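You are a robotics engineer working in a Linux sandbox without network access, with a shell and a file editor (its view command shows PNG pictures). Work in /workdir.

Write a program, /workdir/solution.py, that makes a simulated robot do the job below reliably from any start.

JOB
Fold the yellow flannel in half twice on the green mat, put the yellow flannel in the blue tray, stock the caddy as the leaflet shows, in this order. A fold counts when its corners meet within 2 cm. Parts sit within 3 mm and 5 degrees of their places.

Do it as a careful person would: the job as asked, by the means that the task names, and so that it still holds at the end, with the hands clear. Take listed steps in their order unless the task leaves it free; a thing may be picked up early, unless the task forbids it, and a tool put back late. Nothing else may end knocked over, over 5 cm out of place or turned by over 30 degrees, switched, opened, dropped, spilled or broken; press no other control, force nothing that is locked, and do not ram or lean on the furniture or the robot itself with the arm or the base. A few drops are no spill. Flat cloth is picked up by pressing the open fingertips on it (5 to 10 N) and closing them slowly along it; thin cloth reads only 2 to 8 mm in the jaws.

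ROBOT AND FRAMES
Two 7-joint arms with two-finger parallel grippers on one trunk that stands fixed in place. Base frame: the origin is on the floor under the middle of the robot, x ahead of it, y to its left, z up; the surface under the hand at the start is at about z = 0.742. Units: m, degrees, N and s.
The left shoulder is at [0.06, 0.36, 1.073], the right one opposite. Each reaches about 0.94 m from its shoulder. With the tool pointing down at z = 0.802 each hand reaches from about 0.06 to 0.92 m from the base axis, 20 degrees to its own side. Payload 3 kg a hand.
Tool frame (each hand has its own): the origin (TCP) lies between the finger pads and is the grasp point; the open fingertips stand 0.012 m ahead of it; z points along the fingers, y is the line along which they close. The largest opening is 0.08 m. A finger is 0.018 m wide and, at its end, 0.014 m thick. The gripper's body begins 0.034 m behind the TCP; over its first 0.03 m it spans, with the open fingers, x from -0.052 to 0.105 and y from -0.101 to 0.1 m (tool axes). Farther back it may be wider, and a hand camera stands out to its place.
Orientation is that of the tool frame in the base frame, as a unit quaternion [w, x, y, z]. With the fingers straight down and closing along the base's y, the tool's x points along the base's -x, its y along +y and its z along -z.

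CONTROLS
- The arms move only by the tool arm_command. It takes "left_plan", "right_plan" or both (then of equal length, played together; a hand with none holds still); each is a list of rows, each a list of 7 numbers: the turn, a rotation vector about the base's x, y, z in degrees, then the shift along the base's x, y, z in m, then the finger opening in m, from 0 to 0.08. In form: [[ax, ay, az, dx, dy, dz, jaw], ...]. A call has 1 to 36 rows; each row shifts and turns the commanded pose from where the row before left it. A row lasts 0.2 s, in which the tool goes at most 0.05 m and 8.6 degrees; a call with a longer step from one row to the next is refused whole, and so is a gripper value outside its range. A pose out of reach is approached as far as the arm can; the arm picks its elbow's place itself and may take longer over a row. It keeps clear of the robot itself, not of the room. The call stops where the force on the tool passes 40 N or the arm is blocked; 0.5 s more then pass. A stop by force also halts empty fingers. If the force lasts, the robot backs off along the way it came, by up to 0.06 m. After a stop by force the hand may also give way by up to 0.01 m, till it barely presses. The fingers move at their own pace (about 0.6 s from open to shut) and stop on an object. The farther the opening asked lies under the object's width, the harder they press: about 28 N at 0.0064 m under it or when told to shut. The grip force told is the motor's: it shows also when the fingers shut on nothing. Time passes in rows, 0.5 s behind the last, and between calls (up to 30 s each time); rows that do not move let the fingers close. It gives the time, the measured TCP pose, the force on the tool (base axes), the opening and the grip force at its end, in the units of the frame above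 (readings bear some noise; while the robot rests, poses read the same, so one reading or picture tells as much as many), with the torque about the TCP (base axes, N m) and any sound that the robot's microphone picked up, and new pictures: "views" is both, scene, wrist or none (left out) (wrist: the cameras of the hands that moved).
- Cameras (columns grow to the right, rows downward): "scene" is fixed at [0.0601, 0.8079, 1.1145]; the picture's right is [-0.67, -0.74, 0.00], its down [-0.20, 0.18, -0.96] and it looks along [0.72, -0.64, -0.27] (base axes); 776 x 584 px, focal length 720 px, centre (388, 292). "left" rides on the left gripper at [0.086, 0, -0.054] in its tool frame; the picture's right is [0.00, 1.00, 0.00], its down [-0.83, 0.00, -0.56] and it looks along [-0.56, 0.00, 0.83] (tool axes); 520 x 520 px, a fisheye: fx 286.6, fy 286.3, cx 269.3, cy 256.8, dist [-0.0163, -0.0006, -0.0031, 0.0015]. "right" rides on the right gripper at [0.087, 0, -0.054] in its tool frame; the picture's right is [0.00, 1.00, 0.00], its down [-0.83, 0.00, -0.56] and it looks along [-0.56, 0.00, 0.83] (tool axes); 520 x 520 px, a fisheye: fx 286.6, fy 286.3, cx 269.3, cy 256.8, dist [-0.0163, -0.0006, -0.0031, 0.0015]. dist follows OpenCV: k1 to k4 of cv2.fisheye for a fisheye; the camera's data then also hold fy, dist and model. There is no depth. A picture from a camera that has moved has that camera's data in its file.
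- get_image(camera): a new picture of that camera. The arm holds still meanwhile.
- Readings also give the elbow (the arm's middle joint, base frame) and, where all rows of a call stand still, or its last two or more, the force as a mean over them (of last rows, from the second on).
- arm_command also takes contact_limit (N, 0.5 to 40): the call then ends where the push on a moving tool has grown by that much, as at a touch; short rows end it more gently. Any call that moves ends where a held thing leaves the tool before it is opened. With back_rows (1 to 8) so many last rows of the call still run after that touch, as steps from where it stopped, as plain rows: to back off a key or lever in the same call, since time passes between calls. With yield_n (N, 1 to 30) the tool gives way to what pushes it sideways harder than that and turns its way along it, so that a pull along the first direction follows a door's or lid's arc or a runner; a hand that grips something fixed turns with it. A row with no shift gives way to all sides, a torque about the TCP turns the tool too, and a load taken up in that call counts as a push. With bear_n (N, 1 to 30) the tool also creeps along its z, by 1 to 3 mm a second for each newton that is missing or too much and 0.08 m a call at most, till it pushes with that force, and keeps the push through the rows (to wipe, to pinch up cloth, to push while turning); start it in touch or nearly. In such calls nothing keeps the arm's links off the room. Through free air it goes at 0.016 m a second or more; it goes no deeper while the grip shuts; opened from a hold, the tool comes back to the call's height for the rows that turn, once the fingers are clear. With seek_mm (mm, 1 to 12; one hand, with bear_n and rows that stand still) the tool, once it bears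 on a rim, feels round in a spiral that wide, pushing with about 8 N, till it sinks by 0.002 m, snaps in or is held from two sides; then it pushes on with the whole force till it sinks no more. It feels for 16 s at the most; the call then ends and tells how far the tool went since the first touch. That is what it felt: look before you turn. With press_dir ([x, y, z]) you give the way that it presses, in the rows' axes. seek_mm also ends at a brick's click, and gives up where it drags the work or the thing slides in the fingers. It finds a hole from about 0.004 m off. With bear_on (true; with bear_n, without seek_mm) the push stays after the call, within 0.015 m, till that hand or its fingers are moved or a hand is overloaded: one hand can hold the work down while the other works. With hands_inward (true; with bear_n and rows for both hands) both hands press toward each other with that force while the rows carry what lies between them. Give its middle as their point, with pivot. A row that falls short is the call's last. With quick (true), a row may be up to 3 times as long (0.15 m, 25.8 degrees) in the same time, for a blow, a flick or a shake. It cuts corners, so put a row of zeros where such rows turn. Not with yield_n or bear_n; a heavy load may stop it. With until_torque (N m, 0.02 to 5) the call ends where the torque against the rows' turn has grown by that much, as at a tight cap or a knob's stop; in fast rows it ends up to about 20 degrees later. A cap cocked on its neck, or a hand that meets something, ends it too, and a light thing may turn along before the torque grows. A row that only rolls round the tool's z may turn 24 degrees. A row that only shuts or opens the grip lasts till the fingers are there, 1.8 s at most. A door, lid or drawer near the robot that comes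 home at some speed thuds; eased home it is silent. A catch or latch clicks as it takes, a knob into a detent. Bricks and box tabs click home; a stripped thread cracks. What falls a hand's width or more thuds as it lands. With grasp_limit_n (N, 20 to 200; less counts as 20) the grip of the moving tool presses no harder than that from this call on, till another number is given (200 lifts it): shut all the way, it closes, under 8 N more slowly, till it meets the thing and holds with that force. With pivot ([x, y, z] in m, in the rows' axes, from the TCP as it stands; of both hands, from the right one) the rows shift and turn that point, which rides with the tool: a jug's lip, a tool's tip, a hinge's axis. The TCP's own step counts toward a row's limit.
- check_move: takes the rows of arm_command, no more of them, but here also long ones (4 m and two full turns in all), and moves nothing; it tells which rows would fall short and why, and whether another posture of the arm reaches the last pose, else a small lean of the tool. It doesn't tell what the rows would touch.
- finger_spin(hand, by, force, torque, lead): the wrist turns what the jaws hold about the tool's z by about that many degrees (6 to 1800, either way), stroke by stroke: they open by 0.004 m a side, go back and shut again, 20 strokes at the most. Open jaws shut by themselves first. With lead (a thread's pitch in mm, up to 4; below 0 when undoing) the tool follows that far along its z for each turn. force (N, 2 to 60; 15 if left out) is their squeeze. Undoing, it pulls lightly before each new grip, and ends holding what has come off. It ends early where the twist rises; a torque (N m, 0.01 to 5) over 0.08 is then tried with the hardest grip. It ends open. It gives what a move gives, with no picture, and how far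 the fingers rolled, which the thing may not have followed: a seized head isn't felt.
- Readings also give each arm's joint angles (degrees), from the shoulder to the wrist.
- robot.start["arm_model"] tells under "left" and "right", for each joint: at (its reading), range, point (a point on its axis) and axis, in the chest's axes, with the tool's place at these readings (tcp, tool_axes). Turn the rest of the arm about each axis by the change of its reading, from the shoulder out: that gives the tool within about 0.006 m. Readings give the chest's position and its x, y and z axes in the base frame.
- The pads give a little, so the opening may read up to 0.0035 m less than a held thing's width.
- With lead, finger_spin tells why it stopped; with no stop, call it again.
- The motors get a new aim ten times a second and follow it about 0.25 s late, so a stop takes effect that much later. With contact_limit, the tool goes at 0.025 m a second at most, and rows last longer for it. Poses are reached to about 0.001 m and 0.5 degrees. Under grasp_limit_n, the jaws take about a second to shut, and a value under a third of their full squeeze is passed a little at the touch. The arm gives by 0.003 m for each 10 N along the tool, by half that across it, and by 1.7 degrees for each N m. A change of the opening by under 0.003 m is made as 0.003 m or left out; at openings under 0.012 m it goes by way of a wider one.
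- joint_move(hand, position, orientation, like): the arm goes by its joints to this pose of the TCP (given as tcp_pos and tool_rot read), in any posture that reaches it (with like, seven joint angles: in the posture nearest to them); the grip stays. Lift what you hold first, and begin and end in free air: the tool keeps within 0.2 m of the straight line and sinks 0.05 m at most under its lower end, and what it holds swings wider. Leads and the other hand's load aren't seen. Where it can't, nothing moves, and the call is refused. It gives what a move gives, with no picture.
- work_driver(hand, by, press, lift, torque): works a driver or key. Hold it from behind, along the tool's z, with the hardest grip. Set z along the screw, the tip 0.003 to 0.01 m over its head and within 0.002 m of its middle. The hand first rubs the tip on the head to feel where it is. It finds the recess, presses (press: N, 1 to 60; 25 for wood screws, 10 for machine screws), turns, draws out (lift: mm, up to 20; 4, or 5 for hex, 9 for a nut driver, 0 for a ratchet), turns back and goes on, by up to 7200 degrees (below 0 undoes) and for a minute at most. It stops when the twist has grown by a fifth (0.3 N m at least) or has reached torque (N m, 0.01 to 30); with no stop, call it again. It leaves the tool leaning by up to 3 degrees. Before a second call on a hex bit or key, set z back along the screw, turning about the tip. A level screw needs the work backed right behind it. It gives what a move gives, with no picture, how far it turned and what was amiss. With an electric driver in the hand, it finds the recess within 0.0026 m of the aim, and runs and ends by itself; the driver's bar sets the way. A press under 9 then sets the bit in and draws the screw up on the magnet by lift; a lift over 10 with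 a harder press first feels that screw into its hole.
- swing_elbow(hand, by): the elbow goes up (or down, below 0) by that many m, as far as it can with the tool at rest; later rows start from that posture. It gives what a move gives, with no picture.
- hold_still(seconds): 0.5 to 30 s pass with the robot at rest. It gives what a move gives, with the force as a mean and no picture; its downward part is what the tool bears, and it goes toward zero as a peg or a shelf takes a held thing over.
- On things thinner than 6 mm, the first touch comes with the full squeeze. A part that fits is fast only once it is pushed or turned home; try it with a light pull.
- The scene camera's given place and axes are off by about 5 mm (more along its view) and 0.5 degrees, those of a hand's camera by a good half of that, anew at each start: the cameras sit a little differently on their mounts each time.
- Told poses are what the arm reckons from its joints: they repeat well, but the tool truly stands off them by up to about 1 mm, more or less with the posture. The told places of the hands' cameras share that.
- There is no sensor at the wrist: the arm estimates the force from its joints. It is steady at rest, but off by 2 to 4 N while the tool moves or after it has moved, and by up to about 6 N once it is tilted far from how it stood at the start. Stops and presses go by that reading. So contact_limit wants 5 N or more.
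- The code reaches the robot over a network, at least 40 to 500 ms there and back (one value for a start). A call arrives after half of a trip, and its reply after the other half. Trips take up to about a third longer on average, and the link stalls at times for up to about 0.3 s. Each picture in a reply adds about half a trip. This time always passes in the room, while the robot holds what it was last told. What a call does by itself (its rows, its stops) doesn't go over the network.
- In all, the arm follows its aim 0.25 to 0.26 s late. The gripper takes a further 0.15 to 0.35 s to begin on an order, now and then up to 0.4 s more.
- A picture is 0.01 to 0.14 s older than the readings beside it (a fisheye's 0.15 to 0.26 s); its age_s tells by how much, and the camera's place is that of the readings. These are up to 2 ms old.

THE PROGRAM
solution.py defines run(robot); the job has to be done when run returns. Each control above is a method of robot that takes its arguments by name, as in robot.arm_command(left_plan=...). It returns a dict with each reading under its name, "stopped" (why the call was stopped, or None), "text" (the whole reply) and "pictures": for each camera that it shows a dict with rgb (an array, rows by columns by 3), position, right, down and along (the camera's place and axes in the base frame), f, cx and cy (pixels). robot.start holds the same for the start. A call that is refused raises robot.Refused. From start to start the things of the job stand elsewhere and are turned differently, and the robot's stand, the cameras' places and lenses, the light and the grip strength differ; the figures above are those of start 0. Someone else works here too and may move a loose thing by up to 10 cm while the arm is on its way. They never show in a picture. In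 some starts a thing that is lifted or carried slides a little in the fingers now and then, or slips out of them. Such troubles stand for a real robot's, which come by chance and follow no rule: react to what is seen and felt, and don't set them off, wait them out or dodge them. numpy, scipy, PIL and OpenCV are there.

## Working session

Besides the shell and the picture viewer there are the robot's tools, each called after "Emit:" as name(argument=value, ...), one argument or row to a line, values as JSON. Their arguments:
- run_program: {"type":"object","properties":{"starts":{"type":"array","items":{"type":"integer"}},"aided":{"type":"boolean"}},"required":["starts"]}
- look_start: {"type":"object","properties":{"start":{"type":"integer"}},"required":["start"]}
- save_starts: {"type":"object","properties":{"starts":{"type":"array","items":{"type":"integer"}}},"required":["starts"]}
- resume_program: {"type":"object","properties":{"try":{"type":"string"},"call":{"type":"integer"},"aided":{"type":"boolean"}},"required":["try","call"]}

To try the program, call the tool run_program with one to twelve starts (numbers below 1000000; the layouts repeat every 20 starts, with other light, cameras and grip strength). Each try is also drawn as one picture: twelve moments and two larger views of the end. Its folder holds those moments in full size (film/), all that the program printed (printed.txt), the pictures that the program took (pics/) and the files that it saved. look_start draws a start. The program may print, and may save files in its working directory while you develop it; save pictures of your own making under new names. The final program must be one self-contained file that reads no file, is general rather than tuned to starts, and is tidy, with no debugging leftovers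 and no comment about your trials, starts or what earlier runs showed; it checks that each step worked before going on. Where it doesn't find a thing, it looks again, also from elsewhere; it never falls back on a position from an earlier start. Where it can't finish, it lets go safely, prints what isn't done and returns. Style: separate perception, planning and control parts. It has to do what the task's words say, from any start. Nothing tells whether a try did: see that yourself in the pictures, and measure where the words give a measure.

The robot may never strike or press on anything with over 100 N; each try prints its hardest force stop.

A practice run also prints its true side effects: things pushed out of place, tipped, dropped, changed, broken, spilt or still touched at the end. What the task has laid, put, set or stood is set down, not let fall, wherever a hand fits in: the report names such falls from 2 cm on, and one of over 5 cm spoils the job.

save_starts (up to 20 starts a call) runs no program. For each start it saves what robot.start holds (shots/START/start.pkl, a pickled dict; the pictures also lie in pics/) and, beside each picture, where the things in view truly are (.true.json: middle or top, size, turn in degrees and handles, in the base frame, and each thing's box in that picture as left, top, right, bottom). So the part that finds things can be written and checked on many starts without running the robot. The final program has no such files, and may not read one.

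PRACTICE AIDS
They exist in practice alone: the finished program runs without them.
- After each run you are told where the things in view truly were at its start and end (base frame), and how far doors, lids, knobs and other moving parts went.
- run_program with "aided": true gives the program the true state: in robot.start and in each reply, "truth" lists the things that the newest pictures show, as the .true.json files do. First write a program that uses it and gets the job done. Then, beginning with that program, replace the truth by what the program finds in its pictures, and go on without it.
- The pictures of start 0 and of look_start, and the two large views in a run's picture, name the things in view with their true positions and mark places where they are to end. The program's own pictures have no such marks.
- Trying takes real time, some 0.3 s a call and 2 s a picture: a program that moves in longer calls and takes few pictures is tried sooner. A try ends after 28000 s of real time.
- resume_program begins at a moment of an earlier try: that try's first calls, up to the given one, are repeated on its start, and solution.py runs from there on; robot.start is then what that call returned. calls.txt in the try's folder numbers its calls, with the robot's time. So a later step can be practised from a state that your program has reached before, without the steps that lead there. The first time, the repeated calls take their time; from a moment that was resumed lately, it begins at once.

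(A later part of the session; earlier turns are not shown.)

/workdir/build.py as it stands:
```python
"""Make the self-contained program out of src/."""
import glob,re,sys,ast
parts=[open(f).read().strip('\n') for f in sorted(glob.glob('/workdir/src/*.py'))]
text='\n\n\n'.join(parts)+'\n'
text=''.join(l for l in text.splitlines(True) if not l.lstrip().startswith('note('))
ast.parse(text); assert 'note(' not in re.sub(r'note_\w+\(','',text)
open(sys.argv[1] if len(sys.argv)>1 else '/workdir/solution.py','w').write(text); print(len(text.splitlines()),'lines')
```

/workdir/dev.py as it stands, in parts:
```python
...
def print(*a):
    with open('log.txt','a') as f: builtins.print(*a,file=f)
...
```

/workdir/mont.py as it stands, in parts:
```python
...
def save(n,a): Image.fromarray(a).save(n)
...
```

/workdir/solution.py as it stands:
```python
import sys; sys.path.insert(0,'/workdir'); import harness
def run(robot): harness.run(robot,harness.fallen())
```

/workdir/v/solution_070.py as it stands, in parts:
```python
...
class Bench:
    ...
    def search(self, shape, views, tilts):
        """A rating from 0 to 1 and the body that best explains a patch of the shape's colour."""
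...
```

Emit:
run_program(
  starts=[128,129,130,131,132,134],
  aided=true,
)

```text
start 128: the program ran to its end; ended at 126 s after 63 calls; force stops 0; side effects: none; picture: runs/072_start128/film.png
truly, at the start (base frame, m): yellow flannel middle [0.698, -0.112, 0.764], its own corners [[0.664, 0.002, 0.743], [0.737, -0.081, 0.743], [0.678, -0.24, 0.743], [0.741, -0.109, 0.76]], 19% lying open; green mat top [0.758, -0.07, 0.742], turned -90.0 degrees; tray top [0.728, -0.41, 0.744], turned -90.0 degrees; polishing caddy middle [0.823, 0.24, 0.757], turned -69.0 degrees; polish bottle middle [0.662, 0.379, 0.783], turned 35.0 degrees; large felt bob middle [0.571, 0.222, 0.771], turned -71.0 degrees; small felt bob middle [0.582, 0.37, 0.773], turned -115.0 degrees; compound bar middle [0.9, 0.422, 0.767], turned -39.0 degrees; compound bar middle [0.689, 0.268, 0.767], turned -12.0 degrees; compound bar middle [0.66, 0.199, 0.767], turned -171.0 degrees; blue tray middle [0.728, -0.41, 0.755], turned -90.0 degrees
truly, at the end (base frame, m): yellow flannel middle [0.698, -0.112, 0.764], its own corners [[0.664, 0.002, 0.743], [0.737, -0.081, 0.743], [0.678, -0.24, 0.743], [0.741, -0.109, 0.76]], 19% lying open; tray top [0.728, -0.41, 0.744], turned -90.0 degrees; polishing caddy middle [0.823, 0.24, 0.757], turned -69.0 degrees; polish bottle middle [0.715, 0.424, 0.758], turned -92.0 degrees; large felt bob middle [0.571, 0.222, 0.771], turned -71.0 degrees; small felt bob middle [0.582, 0.37, 0.773], turned -115.0 degrees; compound bar middle [0.9, 0.422, 0.767], turned -39.0 degrees; compound bar middle [0.689, 0.268, 0.767], turned -12.0 degrees; compound bar middle [0.66, 0.199, 0.767], turned -171.0 degrees; blue tray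 middle [0.728, -0.41, 0.755], turned -90.0 degrees; leaflet middle [1.097, 0.242, 0.873], turned -88.0 degrees
EXC Trouble('stopped in row 5 (left hand): the held thing left the tool; the commanded pose is now the measured one') at call 63

start 129: the program ran to its end; ended at 69 s after 33 calls; force stops 0; side effects: none; picture: runs/072_start129/film.png
truly, at the start (base frame, m): yellow flannel middle [0.804, -0.11, 0.761], its own corners [[0.767, -0.013, 0.743], [0.846, -0.082, 0.748], [0.761, -0.229, 0.743], [0.828, -0.108, 0.769]], 22% lying open; green mat top [0.758, -0.12, 0.742], turned -90.0 degrees; tray top [0.728, -0.46, 0.744], turned -90.0 degrees; polishing caddy middle [0.865, 0.308, 0.756], turned 137.0 degrees; polish bottle middle [0.698, 0.15, 0.783], turned -174.0 degrees; large felt bob middle [0.643, 0.367, 0.771], turned -99.0 degrees; small felt bob middle [0.592, 0.27, 0.773], turned -1.0 degrees; compound bar middle [0.631, 0.188, 0.767], turned -30.0 degrees; compound bar middle [0.692, 0.265, 0.767], turned -49.0 degrees; compound bar middle [0.569, 0.176, 0.767], turned -173.0 degrees
truly, at the end (base frame, m): yellow flannel middle [0.804, -0.11, 0.761], its own corners [[0.767, -0.013, 0.743], [0.846, -0.082, 0.748], [0.761, -0.229, 0.743], [0.828, -0.108, 0.769]], 22% lying open; green mat top [0.758, -0.12, 0.742], turned -90.0 degrees; tray top [0.728, -0.46, 0.744], turned -90.0 degrees; polishing caddy middle [0.865, 0.308, 0.756], turned 137.0 degrees; polish bottle middle [0.698, 0.15, 0.783], turned -174.0 degrees; large felt bob middle [0.643, 0.367, 0.771], turned -99.0 degrees; small felt bob middle [0.592, 0.27, 0.773], turned -1.0 degrees; compound bar middle [0.631, 0.188, 0.767], turned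 -30.0 degrees; compound bar middle [0.689, 0.268, 0.767], turned -49.0 degrees; compound bar middle [0.569, 0.176, 0.767], turned -173.0 degrees; blue tray middle [0.728, -0.46, 0.755], turned -90.0 degrees; leaflet middle [1.115, 0.313, 0.873], turned -89.0 degrees
EXC Trouble('stopped in row 4 (left hand): the held thing left the tool; the commanded pose is now the measured one') at call 33

start 130: the program ran to its end; ended at 466 s after 250 calls; force stops 0; side effects: none; picture: runs/072_start130/film.png
truly, at the start (base frame, m): yellow flannel middle [0.809, -0.165, 0.759], its own corners [[0.791, -0.049, 0.743], [0.863, -0.125, 0.743], [0.768, -0.283, 0.743], [0.779, -0.192, 0.782]], 26% lying open; green mat top [0.758, -0.12, 0.742], turned -90.0 degrees; tray top [0.728, -0.46, 0.744], turned -90.0 degrees; polishing caddy middle [0.81, 0.317, 0.756], turned 110.0 degrees; polish bottle middle [0.765, 0.164, 0.783], turned -71.0 degrees; large felt bob middle [0.643, 0.415, 0.771], turned 8.0 degrees; small felt bob middle [0.667, 0.209, 0.773], turned 162.0 degrees; compound bar middle [0.565, 0.288, 0.767], turned -24.0 degrees; compound bar middle [0.668, 0.324, 0.767], turned -33.0 degrees; compound bar middle [0.696, 0.155, 0.767], turned -161.0 degrees; blue tray middle [0.728, -0.46, 0.755], turned -90.0 degrees
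truly, at the end (base frame, m): yellow flannel middle [0.809, -0.165, 0.759], its own corners [[0.791, -0.049, 0.743], [0.863, -0.125, 0.743], [0.768, -0.283, 0.743], [0.779, -0.192, 0.782]], 26% lying open; green mat top [0.758, -0.12, 0.742], turned -90.0 degrees; tray top [0.728, -0.46, 0.744], turned -90.0 degrees; polishing caddy middle [0.811, 0.316, 0.756], turned 110.0 degrees; polish bottle middle [0.813, 0.243, 0.795], turned -101.0 degrees; large felt bob middle [0.79, 0.309, 0.783], turned -22.0 degrees; small felt bob middle [0.767, 0.375, 0.785], turned -170.0 degrees; compound bar middle [0.844, 0.328, 0.779], turned 110.0 degrees; compound bar middle [0.821, 0.391, 0.779], turned -70.0 degrees; compound bar middle [0.868, 0.267, 0.779], turned -69.0 degrees; blue tray middle [0.728, -0.46, 0.755], turned -90.0 degrees
stocked

start 131: the program ran to its end; ended at 539 s after 334 calls; force stops 0; side effects: none; picture: runs/072_start131/film.png
truly, at the start (base frame, m): yellow flannel middle [0.675, -0.085, 0.761], its own corners [[0.689, 0.032, 0.743], [0.724, -0.075, 0.743], [0.583, -0.177, 0.743], [0.752, -0.162, 0.746]], 25% lying open; green mat top [0.758, -0.02, 0.742], turned -90.0 degrees; tray top [0.728, -0.36, 0.744], turned -90.0 degrees; polishing caddy middle [0.85, 0.25, 0.757], turned 141.0 degrees; polish bottle middle [0.804, 0.459, 0.783], turned -7.0 degrees; large felt bob middle [0.687, 0.419, 0.771], turned -12.0 degrees; small felt bob middle [0.75, 0.416, 0.773], turned 16.0 degrees; compound bar middle [0.591, 0.369, 0.767], turned 132.0 degrees; compound bar middle [0.591, 0.442, 0.767], turned 162.0 degrees; compound bar middle [0.615, 0.287, 0.767], turned 97.0 degrees; blue tray middle [0.728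, -0.36, 0.755], turned -90.0 degrees
truly, at the end (base frame, m): yellow flannel middle [0.675, -0.085, 0.761], its own corners [[0.689, 0.032, 0.743], [0.724, -0.075, 0.743], [0.583, -0.177, 0.743], [0.752, -0.162, 0.746]], 25% lying open; green mat top [0.758, -0.02, 0.742], turned -90.0 degrees; tray top [0.728, -0.36, 0.744], turned -90.0 degrees; polishing caddy middle [0.837, 0.249, 0.757], turned 123.0 degrees; polish bottle middle [0.855, 0.179, 0.797], turned -25.0 degrees; large felt bob middle [0.818, 0.238, 0.784], turned 50.0 degrees; small felt bob middle [0.78, 0.296, 0.786], turned 58.0 degrees; compound bar middle [0.867, 0.267, 0.781], turned 123.0 degrees; compound bar middle [0.831, 0.324, 0.78], turned 125.0 degrees; compound bar middle [0.903, 0.213, 0.781], turned -57.0 degrees; blue tray middle [0.728, -0.36, 0.755], turned -90.0 degrees
stocked

start 132: the program ran to its end; ended at 715 s after 304 calls; force stops 0; side effects: none; picture: runs/072_start132/film.png
truly, at the start (base frame, m): yellow flannel middle [0.698, 0.011, 0.764], its own corners [[0.687, 0.113, 0.743], [0.742, 0.02, 0.743], [0.613, -0.077, 0.743], [0.706, -0.007, 0.792]], 21% lying open; green mat top [0.758, 0.08, 0.742], turned -90.0 degrees; tray top [0.728, -0.26, 0.744], turned -90.0 degrees; polishing caddy middle [0.882, 0.483, 0.756], turned 72.0 degrees; polish bottle middle [0.741, 0.308, 0.784], turned 143.0 degrees; large felt bob middle [0.662, 0.406, 0.771], turned 70.0 degrees; small felt bob middle [0.738, 0.459, 0.773], turned 70.0 degrees; compound bar middle [0.594, 0.477, 0.767], turned 7.0 degrees; compound bar middle [0.645, 0.544, 0.767], turned -7.0 degrees; compound bar middle [0.657, 0.339, 0.767], turned 149.0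 degrees; blue tray middle [0.728, -0.26, 0.755], turned -90.0 degrees
truly, at the end (base frame, m): yellow flannel middle [0.695, 0.009, 0.759], its own corners [[0.69, 0.115, 0.743], [0.742, 0.02, 0.743], [0.613, -0.077, 0.743], [0.699, -0.018, 0.777]], 21% lying open; green mat top [0.758, 0.08, 0.742], turned -90.0 degrees; tray top [0.728, -0.26, 0.744], turned -90.0 degrees; polishing caddy middle [0.824, 0.519, 0.756], turned 72.0 degrees; polish bottle middle [0.741, 0.308, 0.784], turned 143.0 degrees; large felt bob middle [0.662, 0.406, 0.771], turned 70.0 degrees; small felt bob middle [0.711, 0.114, 0.776], turned 8.0 degrees; compound bar middle [0.594, 0.477, 0.767], turned 7.0 degrees; compound bar middle [0.645, 0.544, 0.767], turned -7.0 degrees; compound bar middle [0.657, 0.339, 0.767], turned 149.0 degrees; blue tray middle [0.728, -0.26, 0.755], turned -90.0 degrees
EXC Trouble('the grey bob is nowhere to be seen') at call 304

start 134: the program ran to its end; ended at 790 s after 360 calls; force stops 0; side effects: none; picture: runs/072_start134/film.png
truly, at the start (base frame, m): yellow flannel middle [0.74, -0.093, 0.762], its own corners [[0.75, 0.027, 0.743], [0.796, -0.071, 0.743], [0.662, -0.182, 0.745], [0.743, -0.116, 0.799]], 23% lying open; green mat top [0.758, -0.12, 0.742], turned -90.0 degrees; tray top [0.728, -0.46, 0.744], turned -90.0 degrees; polishing caddy middle [0.827, 0.247, 0.756], turned 9.0 degrees; polish bottle middle [0.678, 0.217, 0.783], turned 109.0 degrees; large felt bob middle [0.595, 0.292, 0.771], turned -173.0 degrees; small felt bob middle [0.669, 0.391, 0.773], turned 149.0 degrees; compound bar middle [0.662, 0.289, 0.767], turned 62.0 degrees; compound bar middle [0.672, 0.142, 0.767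], turned -72.0 degrees; compound bar middle [0.611, 0.104, 0.768], turned 12.0 degrees; blue tray middle [0.728, -0.46, 0.755], turned -90.0 degrees
truly, at the end (base frame, m): yellow flannel middle [0.739, -0.094, 0.76], its own corners [[0.753, 0.025, 0.743], [0.796, -0.071, 0.743], [0.662, -0.182, 0.745], [0.734, -0.119, 0.79]], 24% lying open; green mat top [0.758, -0.12, 0.742], turned -90.0 degrees; tray top [0.728, -0.46, 0.744], turned -90.0 degrees; polishing caddy middle [0.826, 0.247, 0.756], turned 9.0 degrees; polish bottle middle [0.759, 0.033, 0.761], turned -176.0 degrees; large felt bob middle [0.823, 0.269, 0.783], turned -174.0 degrees; small felt bob middle [0.891, 0.28, 0.785], turned 168.0 degrees; compound bar middle [0.691, 0.4, 0.767], turned 100.0 degrees; compound bar middle [0.69, 0.0, 0.769], turned -120.0 degrees; compound bar middle [0.631, 0.13, 0.767], turned 40.0 degrees; blue tray middle [0.728, -0.46, 0.755], turned -90.0 degrees
EXC Trouble('the bottle is nowhere to be seen') at call 360
```

```bash
cd /workdir; for s in 130 131 132 134; do echo == $s; grep -E "STAGE|mishap|chose|^check .*short" runs/072_start$s/log.txt | cut -c1-150; done
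```

```text
== 130
chose 0.0573 left -23.6517 [0.0, 0.0] -20.0 [0.0, 0.0]
STAGE aside white bar True
chose 1.8241 left -20.0037 [37.5868, -13.6832] -112.2937 [18.9677, 46.2626]
STAGE laid white bar [0.7007, 0.0318, 0.76] 90.0
chose 0.4037 left 67.8768 [0.0, 0.0] 76.4721 [-0.0, -0.0]
STAGE beside [0.8109, 0.4685, 0.758] 0.022
chose 0.2081 left 76.6309 [0.0, 0.0] -43.3691 [-0.0, 0.0]
STAGE aside white bar True
chose 2.3521 left -43.201 [18.2239, -17.114] -100.0 [11.2871, 64.0125]
STAGE aside white bar True
chose 0.048 left -30.0 [0.0, 0.0] 0.0901 [0.2554, 0.0912]
STAGE sank grey bob 0.0046 0.0365
chose 0.0578 left 10.0 [0.0, 0.0] -20.1074 [0.3553, 0.0152]
STAGE sank orange bob 0.0003 0.0365
chose 0.0956 left 10.0 [0.0, 0.0] -20.1137 [0.2012, 0.029]
STAGE sank bottle -0.0001 0.0365
chose 0.1934 left 56.0747 [0.0, 0.0] 19.9519 [0.0037, 0.0866]
STAGE sank red bar -0.0001 0.0365
chose 0.7144 left -10.345 [4.9187, -0.8979] 19.9294 [5.1127, 1.7376]
STAGE sank white bar 0.0002 0.0365
chose 1.2564 left -71.5358 [3.1671, -9.4852] 19.9541 [9.5152, 3.5887]
STAGE sank blue bar 0.0188 0.0605
STAGE sank blue bar 0.0194 0.0605
STAGE sank blue bar 0.0002 0.0605
== 131
chose 0.0708 left 6.9059 [0.0, 0.0] -10.0 [0.0, 0.0]
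STAGE aside blue bar True
chose 1.7773 left -100.1624 [11.4685, 63.9803] -34.9151 [20.5, -14.3091]
STAGE laid blue bar [0.6271, 0.2395, 0.758] 90.0
chose 0.9599 left -35.5401 [-8.1371, 5.8127] -34.8858 [-8.2029, 5.7194]
STAGE beside [0.7574, 0.3468, 0.758] 0.022
STAGE shift [-0.0249, 0.0034, 0.0] -60.0 1
chose 0.9516 left -33.8927 [-8.3008, 5.5764] -13.8927 [-9.7075, 2.401]
STAGE aside blue bar True
chose 0.633 left 50.737 [0.3544, -0.2224] -9.263 [-0.0154, -0.4181]
chose 2.3861 left -15.5805 [-43.3464, 12.0866] -20.0 [42.2862, -15.3909]
STAGE aside blue bar True
mishap stopped in row 5 (left hand): the held thing left the tool; the commanded pose is now the measured one
chose 1.7261 left -19.6361 [23.5461, -8.4011] 40.0 [-49.7929, -41.7812]
STAGE aside blue bar True
mishap stopped in row 4 (left hand): the held thing left the tool; the commanded pose is now the measured one
chose 1.7157 left -19.0928 [23.6248, -8.1775] 40.0 [-49.7929, -41.7812]
STAGE aside blue bar True
chose 0.1545 left 0.0 [0.0, 0.0] 0.7737 [0.3528, -0.293]
STAGE sank grey bob 0.001 0.0365
chose 0.1205 left 10.0 [0.0, 0.0] 30.4328 [0.3944, -0.6716]
STAGE sank orange bob 0.0009 0.0365
chose 0.1063 left 10.0 [0.0, 0.0] -49.4571 [0.4368, -0.403]
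STAGE sank bottle 0.0008 0.0365
chose 0.667 left 72.1492 [3.0654, 9.5186] -9.4267 [9.9737, -1.9912]
STAGE sank red bar 0.0001 0.0365
chose 0.8904 left 42.6191 [7.3587, 6.7712] -9.5385 [10.3445, -2.2852]
mishap stopped in row 10 (left hand): the held thing left the tool; the commanded pose is now the measured one
chose 2.0423 left -31.1083 [21.4048, -12.9164] 50.0 [-41.7812, -49.7929]
STAGE aside white bar True
chose 0.8964 left 49.7491 [6.4614, 7.6322] -9.1106 [10.2157, -1.8048]
STAGE sank white bar 0.0009 0.0365
chose 0.8671 left -51.586 [6.2134, -7.8354] -9.3528 [10.2455, -1.8913]
STAGE sank blue bar 0.0201 0.0605
STAGE sank blue bar 0.0009 0.0605
chose 1.7701 left -9.1309 [10.2164, -1.8585] 36.4592 [8.4769, 5.9976]
== 132
chose 0.0153 left 10.0 [0.0, 0.0] -10.0 [0.0, 0.0]
STAGE aside grey bob True
chose 1.7108 left -70.0 [-22.2313, 61.08] -10.1679 [24.6074, -4.4133]
STAGE laid grey bob [0.6497, 0.2072, 0.7568] 90.0
chose 0.5973 left -10.2518 [-9.8403, 1.7798] 25.3594 [-9.0364, -4.2829]
STAGE beside [0.7735, 0.3741, 0.7548] 0.03
STAGE shift [-0.0596, 0.0367, 0.0] 0.0 0
chose 0.8569 left -17.6755 [9.7372, -3.1152] -17.6755 [9.7372, -3.1152]
chose 0.5322 left 25.3643 [0.0, 0.0] -34.6357 [0.0, -0.0]
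STAGE aside grey bob True
chose 2.3745 left -34.7389 [20.5439, -14.2459] -110.0 [22.2313, 61.08]
STAGE aside grey bob True
mishap the grey bob is not where it was
chose 0.0743 left -49.8477 [0.0, 0.0] -29.8477 [-0.0, 0.0]
STAGE aside grey bob True
mishap the grey bob is not where it was
chose 0.3518 left -20.0 [9.3969, -3.4202] 11.8857 [10.0062, 2.0259]
mishap the grey bob is not where it was
mishap the grey bob is nowhere to be seen
mishap the grey bob is nowhere to be seen
chose 0.0604 left -47.0092 [0.0, 0.0] -27.0092 [-0.0, 0.0]
STAGE aside grey bob True
mishap the grey bob is not where it was
chose 0.0233 left -26.8491 [0.0, 0.0] -26.8491 [-0.0, 0.0]
STAGE aside grey bob True
mishap the grey bob is not where it was
mishap the grey bob is nowhere to be seen
mishap the grey bob is nowhere to be seen
== 134
chose 0.0437 left -30.0 [0.0, 0.0] -30.0 [0.0, 0.0]
STAGE aside bottle True
chose 1.7278 right -60.0 [-32.5, 56.2917] 28.1004 [22.0531, 11.7755]
STAGE laid bottle [0.6907, 0.0017, 0.7598] 90.0
chose 1.0606 left -153.4839 [-8.9481, -4.4645] -50.1649 [6.4058, -7.6789]
STAGE beside [0.8078, 0.1207, 0.7578] 0.036
chose 0.8809 left -50.5058 [0.0, 0.0] -90.5058 [0.0, 0.0]
STAGE aside bottle True
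chose 1.9131 right 89.2995 [0.3056, 24.9981] 130.0 [41.7812, -49.7929]
STAGE aside bottle True
mishap the bottle is not where it was
chose 1.8978 right 89.6575 [0.1494, 24.9996] -70.0 [-22.2313, 61.08]
STAGE aside bottle True
mishap the bottle is not where it was
STAGE aside bottle False
chose 1.4162 left -10.0 [19.6962, -3.473] 8.7724 [19.9376, 2.8139]
STAGE sank grey bob 0.0003 0.0605
STAGE aside bottle False
chose 0.0239 left -10.0 [0.0, 0.0] -11.1941 [0.1857, -0.239]
STAGE sank orange bob 0.0012 0.0365
STAGE aside bottle False
STAGE aside bottle False
chose 0.0666 left -26.9109 [0.0, 0.0] 10.0 [0.0, 0.0]
STAGE aside white bar True
STAGE aside bottle False
STAGE aside bottle False
chose 0.0937 left 17.731 [0.0, 0.0] -30.0 [0.0, 0.0]
STAGE aside red bar True
STAGE aside bottle False
STAGE aside bottle False
chose 0.183 right 11.3144 [0.9034, -6.4482] 40.0 [-0.0, 0.0]
STAGE aside blue bar True
STAGE aside bottle False
STAGE aside bottle False
mishap the hands find no room at the bottle
mishap the bottle is nowhere to be seen
mishap the bottle is nowhere to be seen
mishap the bottle is nowhere to be seen
mishap the bottle is nowhere to be seen
mishap the bottle is nowhere to be seen
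mishap the bottle is nowhere to be seen
```

View /workdir/runs/072_start134/film.png

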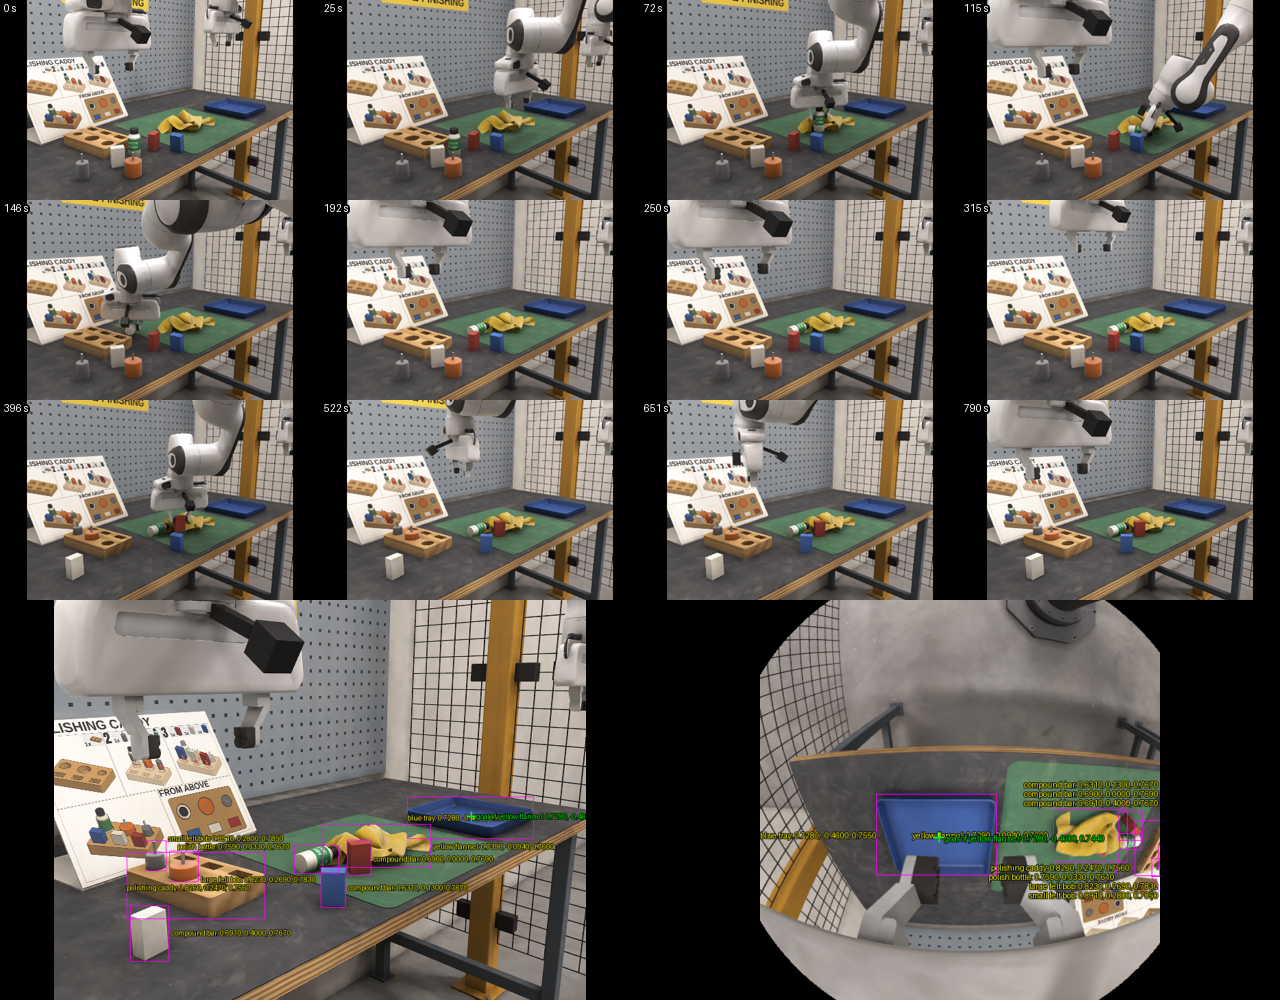

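```bash
cd /workdir; grep -nE "STAGE|mishap|chose|refit|set_down>lower|set_down>release|search bottle" runs/072_start134/log.txt | cut -c1-200 | sed -n 14,50p; echo; grep -nE "STAGE|mishap|chose|refit|set_down>lower|search grey" runs/072_start132/log.txt | cut -c1-200 | sed -n 18,50p
```

```text
102:chose 1.0606 left -153.4839 [-8.9481, -4.4645] -50.1649 [6.4058, -7.6789]
106:refit bottle 0.7226 [0.7228, 0.0179, 0.7597] -62.9137 90.0
114:[66] set_down>lower t=147.9 r=3 {'contact_limit': 7} STOP stopped in row 7 (left hand): the force on the tool changed by as much as was asked; the c l:[0.8085, 0.1199, 0.7581] F[0.8, -1.2, 0.3] T[
115:[67] set_down>release t=149.2 r=1   l:[0.8085, 0.12, 0.7581] F[1.6, -0.3, 0.3] T[0.03, 0.23, 0.11] w0.044 g0.1 r0.07
117:STAGE beside [0.8078, 0.1207, 0.7578] 0.036
132:search bottle 0.8318 [0.8085, 0.1216, 0.7579] 39.4942 90.0
138:chose 0.8809 left -50.5058 [0.0, 0.0] -90.5058 [0.0, 0.0]
139:STAGE aside bottle True
143:refit bottle 0.6312 [0.7862, 0.1499, 0.7578] 39.5496 90.0
151:[83] stand_aside>set_down>lower t=183.9 r=8 {'contact_limit': 7} STOP stopped in row 7 (left hand): the force on the tool changed by as much as was asked; the c l:[0.7602, 0.0404, 0.7603] F[-1.0, 
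152:[84] stand_aside>set_down>release t=185.2 r=4   l:[0.7598, 0.0409, 0.7603] F[-0.7, -0.9, 0.8] T[0.07, -0.07, 0.0] w0.0442 g0.0 r-0.08
156:refit bottle 0.6456 [0.7598, 0.077, 0.7601] -0.7005 90.0
159:chose 1.9131 right 89.2995 [0.3056, 24.9981] 130.0 [41.7812, -49.7929]
160:STAGE aside bottle True
164:refit bottle 0.5172 [0.7585, 0.0779, 0.76] -0.0331 90.0
165:mishap the bottle is not where it was
181:search bottle 0.6788 [0.7591, 0.041, 0.7599] -0.9857 90.0
190:search bottle 0.6651 [0.7592, 0.0411, 0.7598] -1.179 90.0
195:search bottle 0.6085 [0.7598, 0.0414, 0.7598] 0.0563 90.0
200:search bottle 0.7 [0.9169, 0.2867, 0.7579] 10.3032 90.0
205:search bottle 0.5977 [0.759, 0.0419, 0.7598] -0.3425 90.0
208:chose 1.8978 right 89.6575 [0.1494, 24.9996] -70.0 [-22.2313, 61.08]
209:STAGE aside bottle True
213:refit bottle 0.4828 [0.7583, 0.0787, 0.7597] -0.096 90.0
214:mishap the bottle is not where it was
230:search bottle 0.5273 [0.9026, 0.2599, 0.7664] 29.521 77.5463
239:search bottle 0.5758 [0.769, 0.001, 0.7599] 15.0322 90.0
244:search bottle 0.5133 [0.886, 0.2642, 0.7877] -73.9881 44.3817
249:search bottle 0.6565 [0.9007, 0.2992, 0.774] -42.1983 49.4263
254:search bottle 0.5273 [0.7606, -0.0055, 0.7599] -175.1305 90.0
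259:search bottle 0.6204 [0.9351, 0.2932, 0.8153] 89.8971 39.9197
260:STAGE aside bottle False
262:chose 1.4162 left -10.0 [19.6962, -3.473] 8.7724 [19.9376, 2.8139]
266:refit grey bob 0.9135 [0.6682, 0.3932, 0.7404] 0.0 0.0
279:refit caddy 0.9824 [0.8262, 0.2498, 0.7402] 8.6874 0.3304
285:refit caddy 0.9971 [0.826, 0.2499, 0.7402] 8.7159 0.3486
288:STAGE sank grey bob 0.0003 0.0605

139:chose 0.8569 left -17.6755 [9.7372, -3.1152] -17.6755 [9.7372, -3.1152]
143:refit caddy 0.8422 [0.8832, 0.4835, 0.74] 72.327 0.2927
171:search grey bob 0.8685 [0.7729, 0.3728, 0.7549] -64.6357 90.0
173:chose 0.5322 left 25.3643 [0.0, 0.0] -34.6357 [0.0, -0.0]
174:STAGE aside grey bob True
178:refit grey bob 0.8286 [0.7929, 0.3834, 0.7552] -64.97 90.0
188:[98] stand_aside>set_down>lower t=225.7 r=3 {'contact_limit': 7} STOP stopped in row 7 (left hand): the force on the tool changed by as much as was asked; the c l:[0.7102, 0.1781, 0.7599] F[-0.2, 
193:refit grey bob 0.7692 [0.7286, 0.1667, 0.757] -124.7389 90.0
195:chose 2.3745 left -34.7389 [20.5439, -14.2459] -110.0 [22.2313, 61.08]
196:STAGE aside grey bob True
200:refit grey bob 0.7745 [0.7282, 0.1669, 0.7573] -124.6926 90.0
207:[111] stand_aside>set_down>lower t=248.8 r=11 {'contact_limit': 7} STOP stopped in row 7 (left hand): the force on the tool changed by as much as was asked; the c l:[0.7082, 0.104, 0.7863] F[-0.7,
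212:refit grey bob 0.4906 [0.7108, 0.1094, 0.742] 160.0 0.0
213:mishap the grey bob is not where it was
232:search grey bob 0.6132 [0.7143, 0.1016, 0.7569] 27.7143 90.0
237:search grey bob 0.6484 [0.7145, 0.1018, 0.7569] 26.9963 90.0
242:search grey bob 0.4421 [0.7136, 0.1098, 0.7568] 80.8203 90.0
247:search grey bob 0.484 [0.7077, 0.081, 0.7568] 70.4452 90.0
252:search grey bob 0.6413 [0.7076, 0.066, 0.7568] 40.1523 90.0
254:chose 0.0743 left -49.8477 [0.0, 0.0] -29.8477 [-0.0, 0.0]
255:STAGE aside grey bob True
259:refit grey bob 0.3596 [0.696, 0.0806, 0.7569] 35.6673 90.0
260:mishap the grey bob is not where it was
279:search grey bob 0.6707 [0.7141, 0.1016, 0.7569] 27.4988 90.0
284:search grey bob 0.625 [0.7144, 0.1024, 0.7569] 25.7844 90.0
289:search grey bob 0.3961 [0.7119, 0.1115, 0.764] 0.0 0.0
294:search grey bob 0.499 [0.7096, 0.111, 0.7641] 0.0 0.0
299:search grey bob 0.6505 [0.7092, 0.1098, 0.7639] 0.0 0.0
301:chose 0.3518 left -20.0 [9.3969, -3.4202] 11.8857 [10.0062, 2.0259]
305:refit grey bob 0.2476 [0.7121, 0.1112, 0.7419] 0.0 0.0
306:mishap the grey bob is not where it was
325:search grey bob 0.525 [0.7139, 0.1014, 0.7569] 26.8388 90.0
330:search grey bob 0.5328 [0.7102, 0.0894, 0.7569] -69.6429 90.0
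```

```bash
cd /workdir; sed -n 160,164p runs/072_start134/log.txt | cut -c1-80; ls runs/072_start134/c09*.png; python3 - <<'E'
from PIL import Image
import glob
F=sorted(glob.glob('/workdir/runs/072_start134/c0[89]*.png'))[:4]
print(F)
W=Image.new('RGB',(520*len(F),520))
for k,f in enumerate(F): W.paste(Image.open(f),(520*k,0))
W.save('/workdir/v/a.png')
E
```

```text
STAGE aside bottle True
[90] travel>move>head_for t=196.5 r=4   r:[0.7594, 0.0169, 0.8268] F[0.8, 1.8, -
[91] take>look>wait t=197.6 r=1 {'seconds': 0.5} 
[92] stand_aside>take>look t= r=2 {'camera': 'right'}  [[0.753, 0.025, 0.743], [
refit bottle 0.5172 [0.7585, 0.0779, 0.76] -0.0331 90.0
runs/072_start134/c092_right.png
runs/072_start134/c096_left.png
runs/072_start134/c099_left.png
['/workdir/runs/072_start134/c087_left.png', '/workdir/runs/072_start134/c092_right.png', '/workdir/runs/072_start134/c096_left.png', '/workdir/runs/072_start134/c099_left.png']
```

View /workdir/v/a.png

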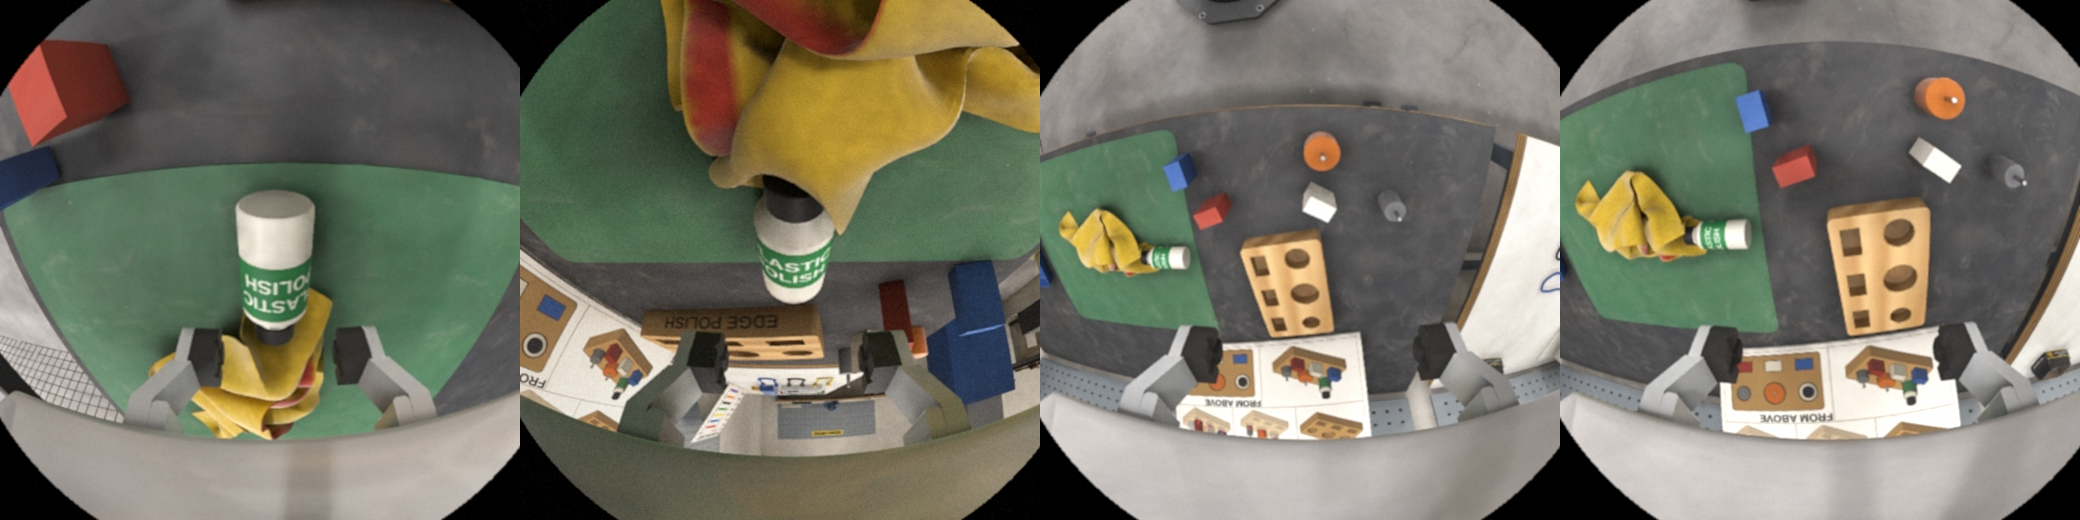

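```bash
cd /workdir; python3 build.py; cp -r src src_073; cp solution.py v/solution_073.py; python3 - <<'E'
import ast,re,collections
s=open('/workdir/solution.py').read(); t=ast.parse(s)
names=[n.name for n in ast.walk(t) if isinstance(n,(ast.FunctionDef,ast.ClassDef))]
for n in ast.walk(t):
    if isinstance(n,ast.Assign) and n.col_offset<=4:
        for x in ast.walk(n.targets[0]):
            if isinstance(x,ast.Name) and x.id.isupper(): names.append(x.id)
c=collections.Counter(re.findall(r'\w+',s))
print('unused',[n for n in set(names) if c[n]<2])
print('long',[(i+1,len(l)) for i,l in enumerate(s.splitlines()) if len(l)>150])
print([l for l in s.splitlines() if re.search(r'\b(open\(|harness|truth|pickle|print\()',l)])
E
python3 -m pyflakes solution.py 2>&1 | head; diff v/solution_070.py solution.py | head -120
```

```text
2327 lines
unused []
long []
['        print(f"Giving up, as {trouble}.")', '    print("Not done: " + "; ".join(to_do) + "." if to_do else "The flannel lies folded in the tray and the caddy is stocked.")']
python3.13: No module named pyflakes
1284c1284,1296
< def transfers(bench, body, goals, touched=None):
---
> def grips_as_it_lies(hand, body, tilt):
>     """The grips from above on a fallen part, across it or from end to end, leaning about the closing line by tilt."""
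>     for turn, along in ((0, 0), (0, 0.012), (180, 0), (180, 0.012), (90, 0), (270, 0))[:6 if body.tilt > 85 else 4]:
>         yaw = angle_of(body.axes[:, 2]) + turn
>         closing = left_of(heading(yaw))
>         spread = (body.corners - body.middle)[:, :2] @ closing
>         place = body.middle[:2] + along * heading(yaw) + (spread.min() + spread.max()) / 2 * closing
>         pos = at(place, max(body.middle[2], body.corners[:, 2].min() + 0.018))
>         if np.ptp(spread) < JAW_MAX - 0.011 and abs(tilt) <= 50 and tilt % 10 == 0:
>             yield Grip(hand, tool_pose(hand, pos, Pose(pos, yaw, tilt * heading(yaw)).axes), body, np.ptp(spread))
> 
> 
> def transfers(bench, body, goals, touched=None, grips=grips_on):
1290c1302
<         picks = sorted(((grip.cost(bench, OPEN_BY, others), grip) for grip in grips_on(hand, body, tilt)), key=lambda pick: pick[0])
---
>         picks = sorted(((grip.cost(bench, OPEN_BY, others), grip) for grip in grips(hand, body, tilt)), key=lambda pick: pick[0])
1292c1304
<             if cost < np.inf:
---
>             if cost < np.inf and goals:
1384,1385c1396,1397
< def free_stands(bench, body, beyond, reserved=()):
<     """The part standing, turned every way, on roomy spots near it that lie left of the line y = beyond."""
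---
> def free_spots(bench, body, beyond, reserved=()):
>     """Two roomy spots near a part that lie left of the line y = beyond."""
1390,1393c1402,1416
<     for _ in range(2):
<         spot = spots[np.argmin(cost)]
<         cost += np.linalg.norm(spots - spot, axis=1) < 0.07
<         yield from (Body.standing(body.shape, at(spot, bench.floor(spot)), yaw) for yaw in range(0, 360, 20))
---
>     first = spots[np.argmin(cost)]
>     return [at(spot, bench.floor(spot)) for spot in (first, spots[np.argmin(cost + (np.linalg.norm(spots - first, axis=1) < 0.07))])]
> 
> 
> def standing_at(spots, body):
>     """The part standing on these spots, turned every way."""
>     return [Body.standing(body.shape, spot, yaw) for spot in spots for yaw in range(0, 360, 20)]
> 
> 
> def lying_at(spots, body, bench):
>     """A fallen part lying flat on these spots, turned every way from which a hand can stand it up."""
>     flat = body.moved((90 - body.tilt) * unit(np.cross(UP, body.axes[:, 2])), 0)
>     foot = at(flat.middle, flat.corners[:, 2].min())
>     rests = [(flat.moved([0, 0, yaw], spot - foot), spot) for spot in spots for yaw in range(0, 360, 20)]
>     return [rest for rest, spot in rests if any(way[0] < 2.6 for way in transfers(bench, rest, standing_at([spot], rest)))]
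1982,1983c2005,2006
<     def travel(self, hand, goal):
<         """Take an empty hand somewhere, once the other is out of its way."""
---
>     def make_way(self, hand):
>         """Take the other hand out of this one's way."""
1986a2010,2012
> 
>     def travel(self, hand, goal):
>         self.make_way(hand)
2015a2042
>             self.make_way(pick.hand)
2024c2051
<         arms.jaw[hand] = grip.width + open_by
---
>         arms.jaw[hand] = jaw = min(grip.width + open_by, JAW_MAX)
2035c2062
<             arms.grip(**{hand: grip.width + open_by})
---
>             arms.grip(**{hand: jaw})
2077,2078c2104,2108
<         """Stand a part on a roomy spot; says whether there was a way to."""
<         way = self.choose(transfers(self.bench, body, list(free_stands(self.bench, body, self.free_from, reserved))))
---
>         """Stand a part on a roomy spot; a fallen one that cannot be stood up where it lies is laid there. Says whether there was a way."""
>         bench, spots = self.bench, free_spots(self.bench, body, self.free_from, reserved)
>         way = self.choose(transfers(bench, body, standing_at(spots, body)))
>         if way is None and body.tilt > 45:
>             way = self.choose(transfers(bench, body, lying_at(spots, body, bench), grips=grips_as_it_lies))
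2082c2112
<             self.bench.refit(way[1].body, self.arms.look(grip.hand))
---
>             bench.refit(way[1].body, self.arms.look(grip.hand))
```

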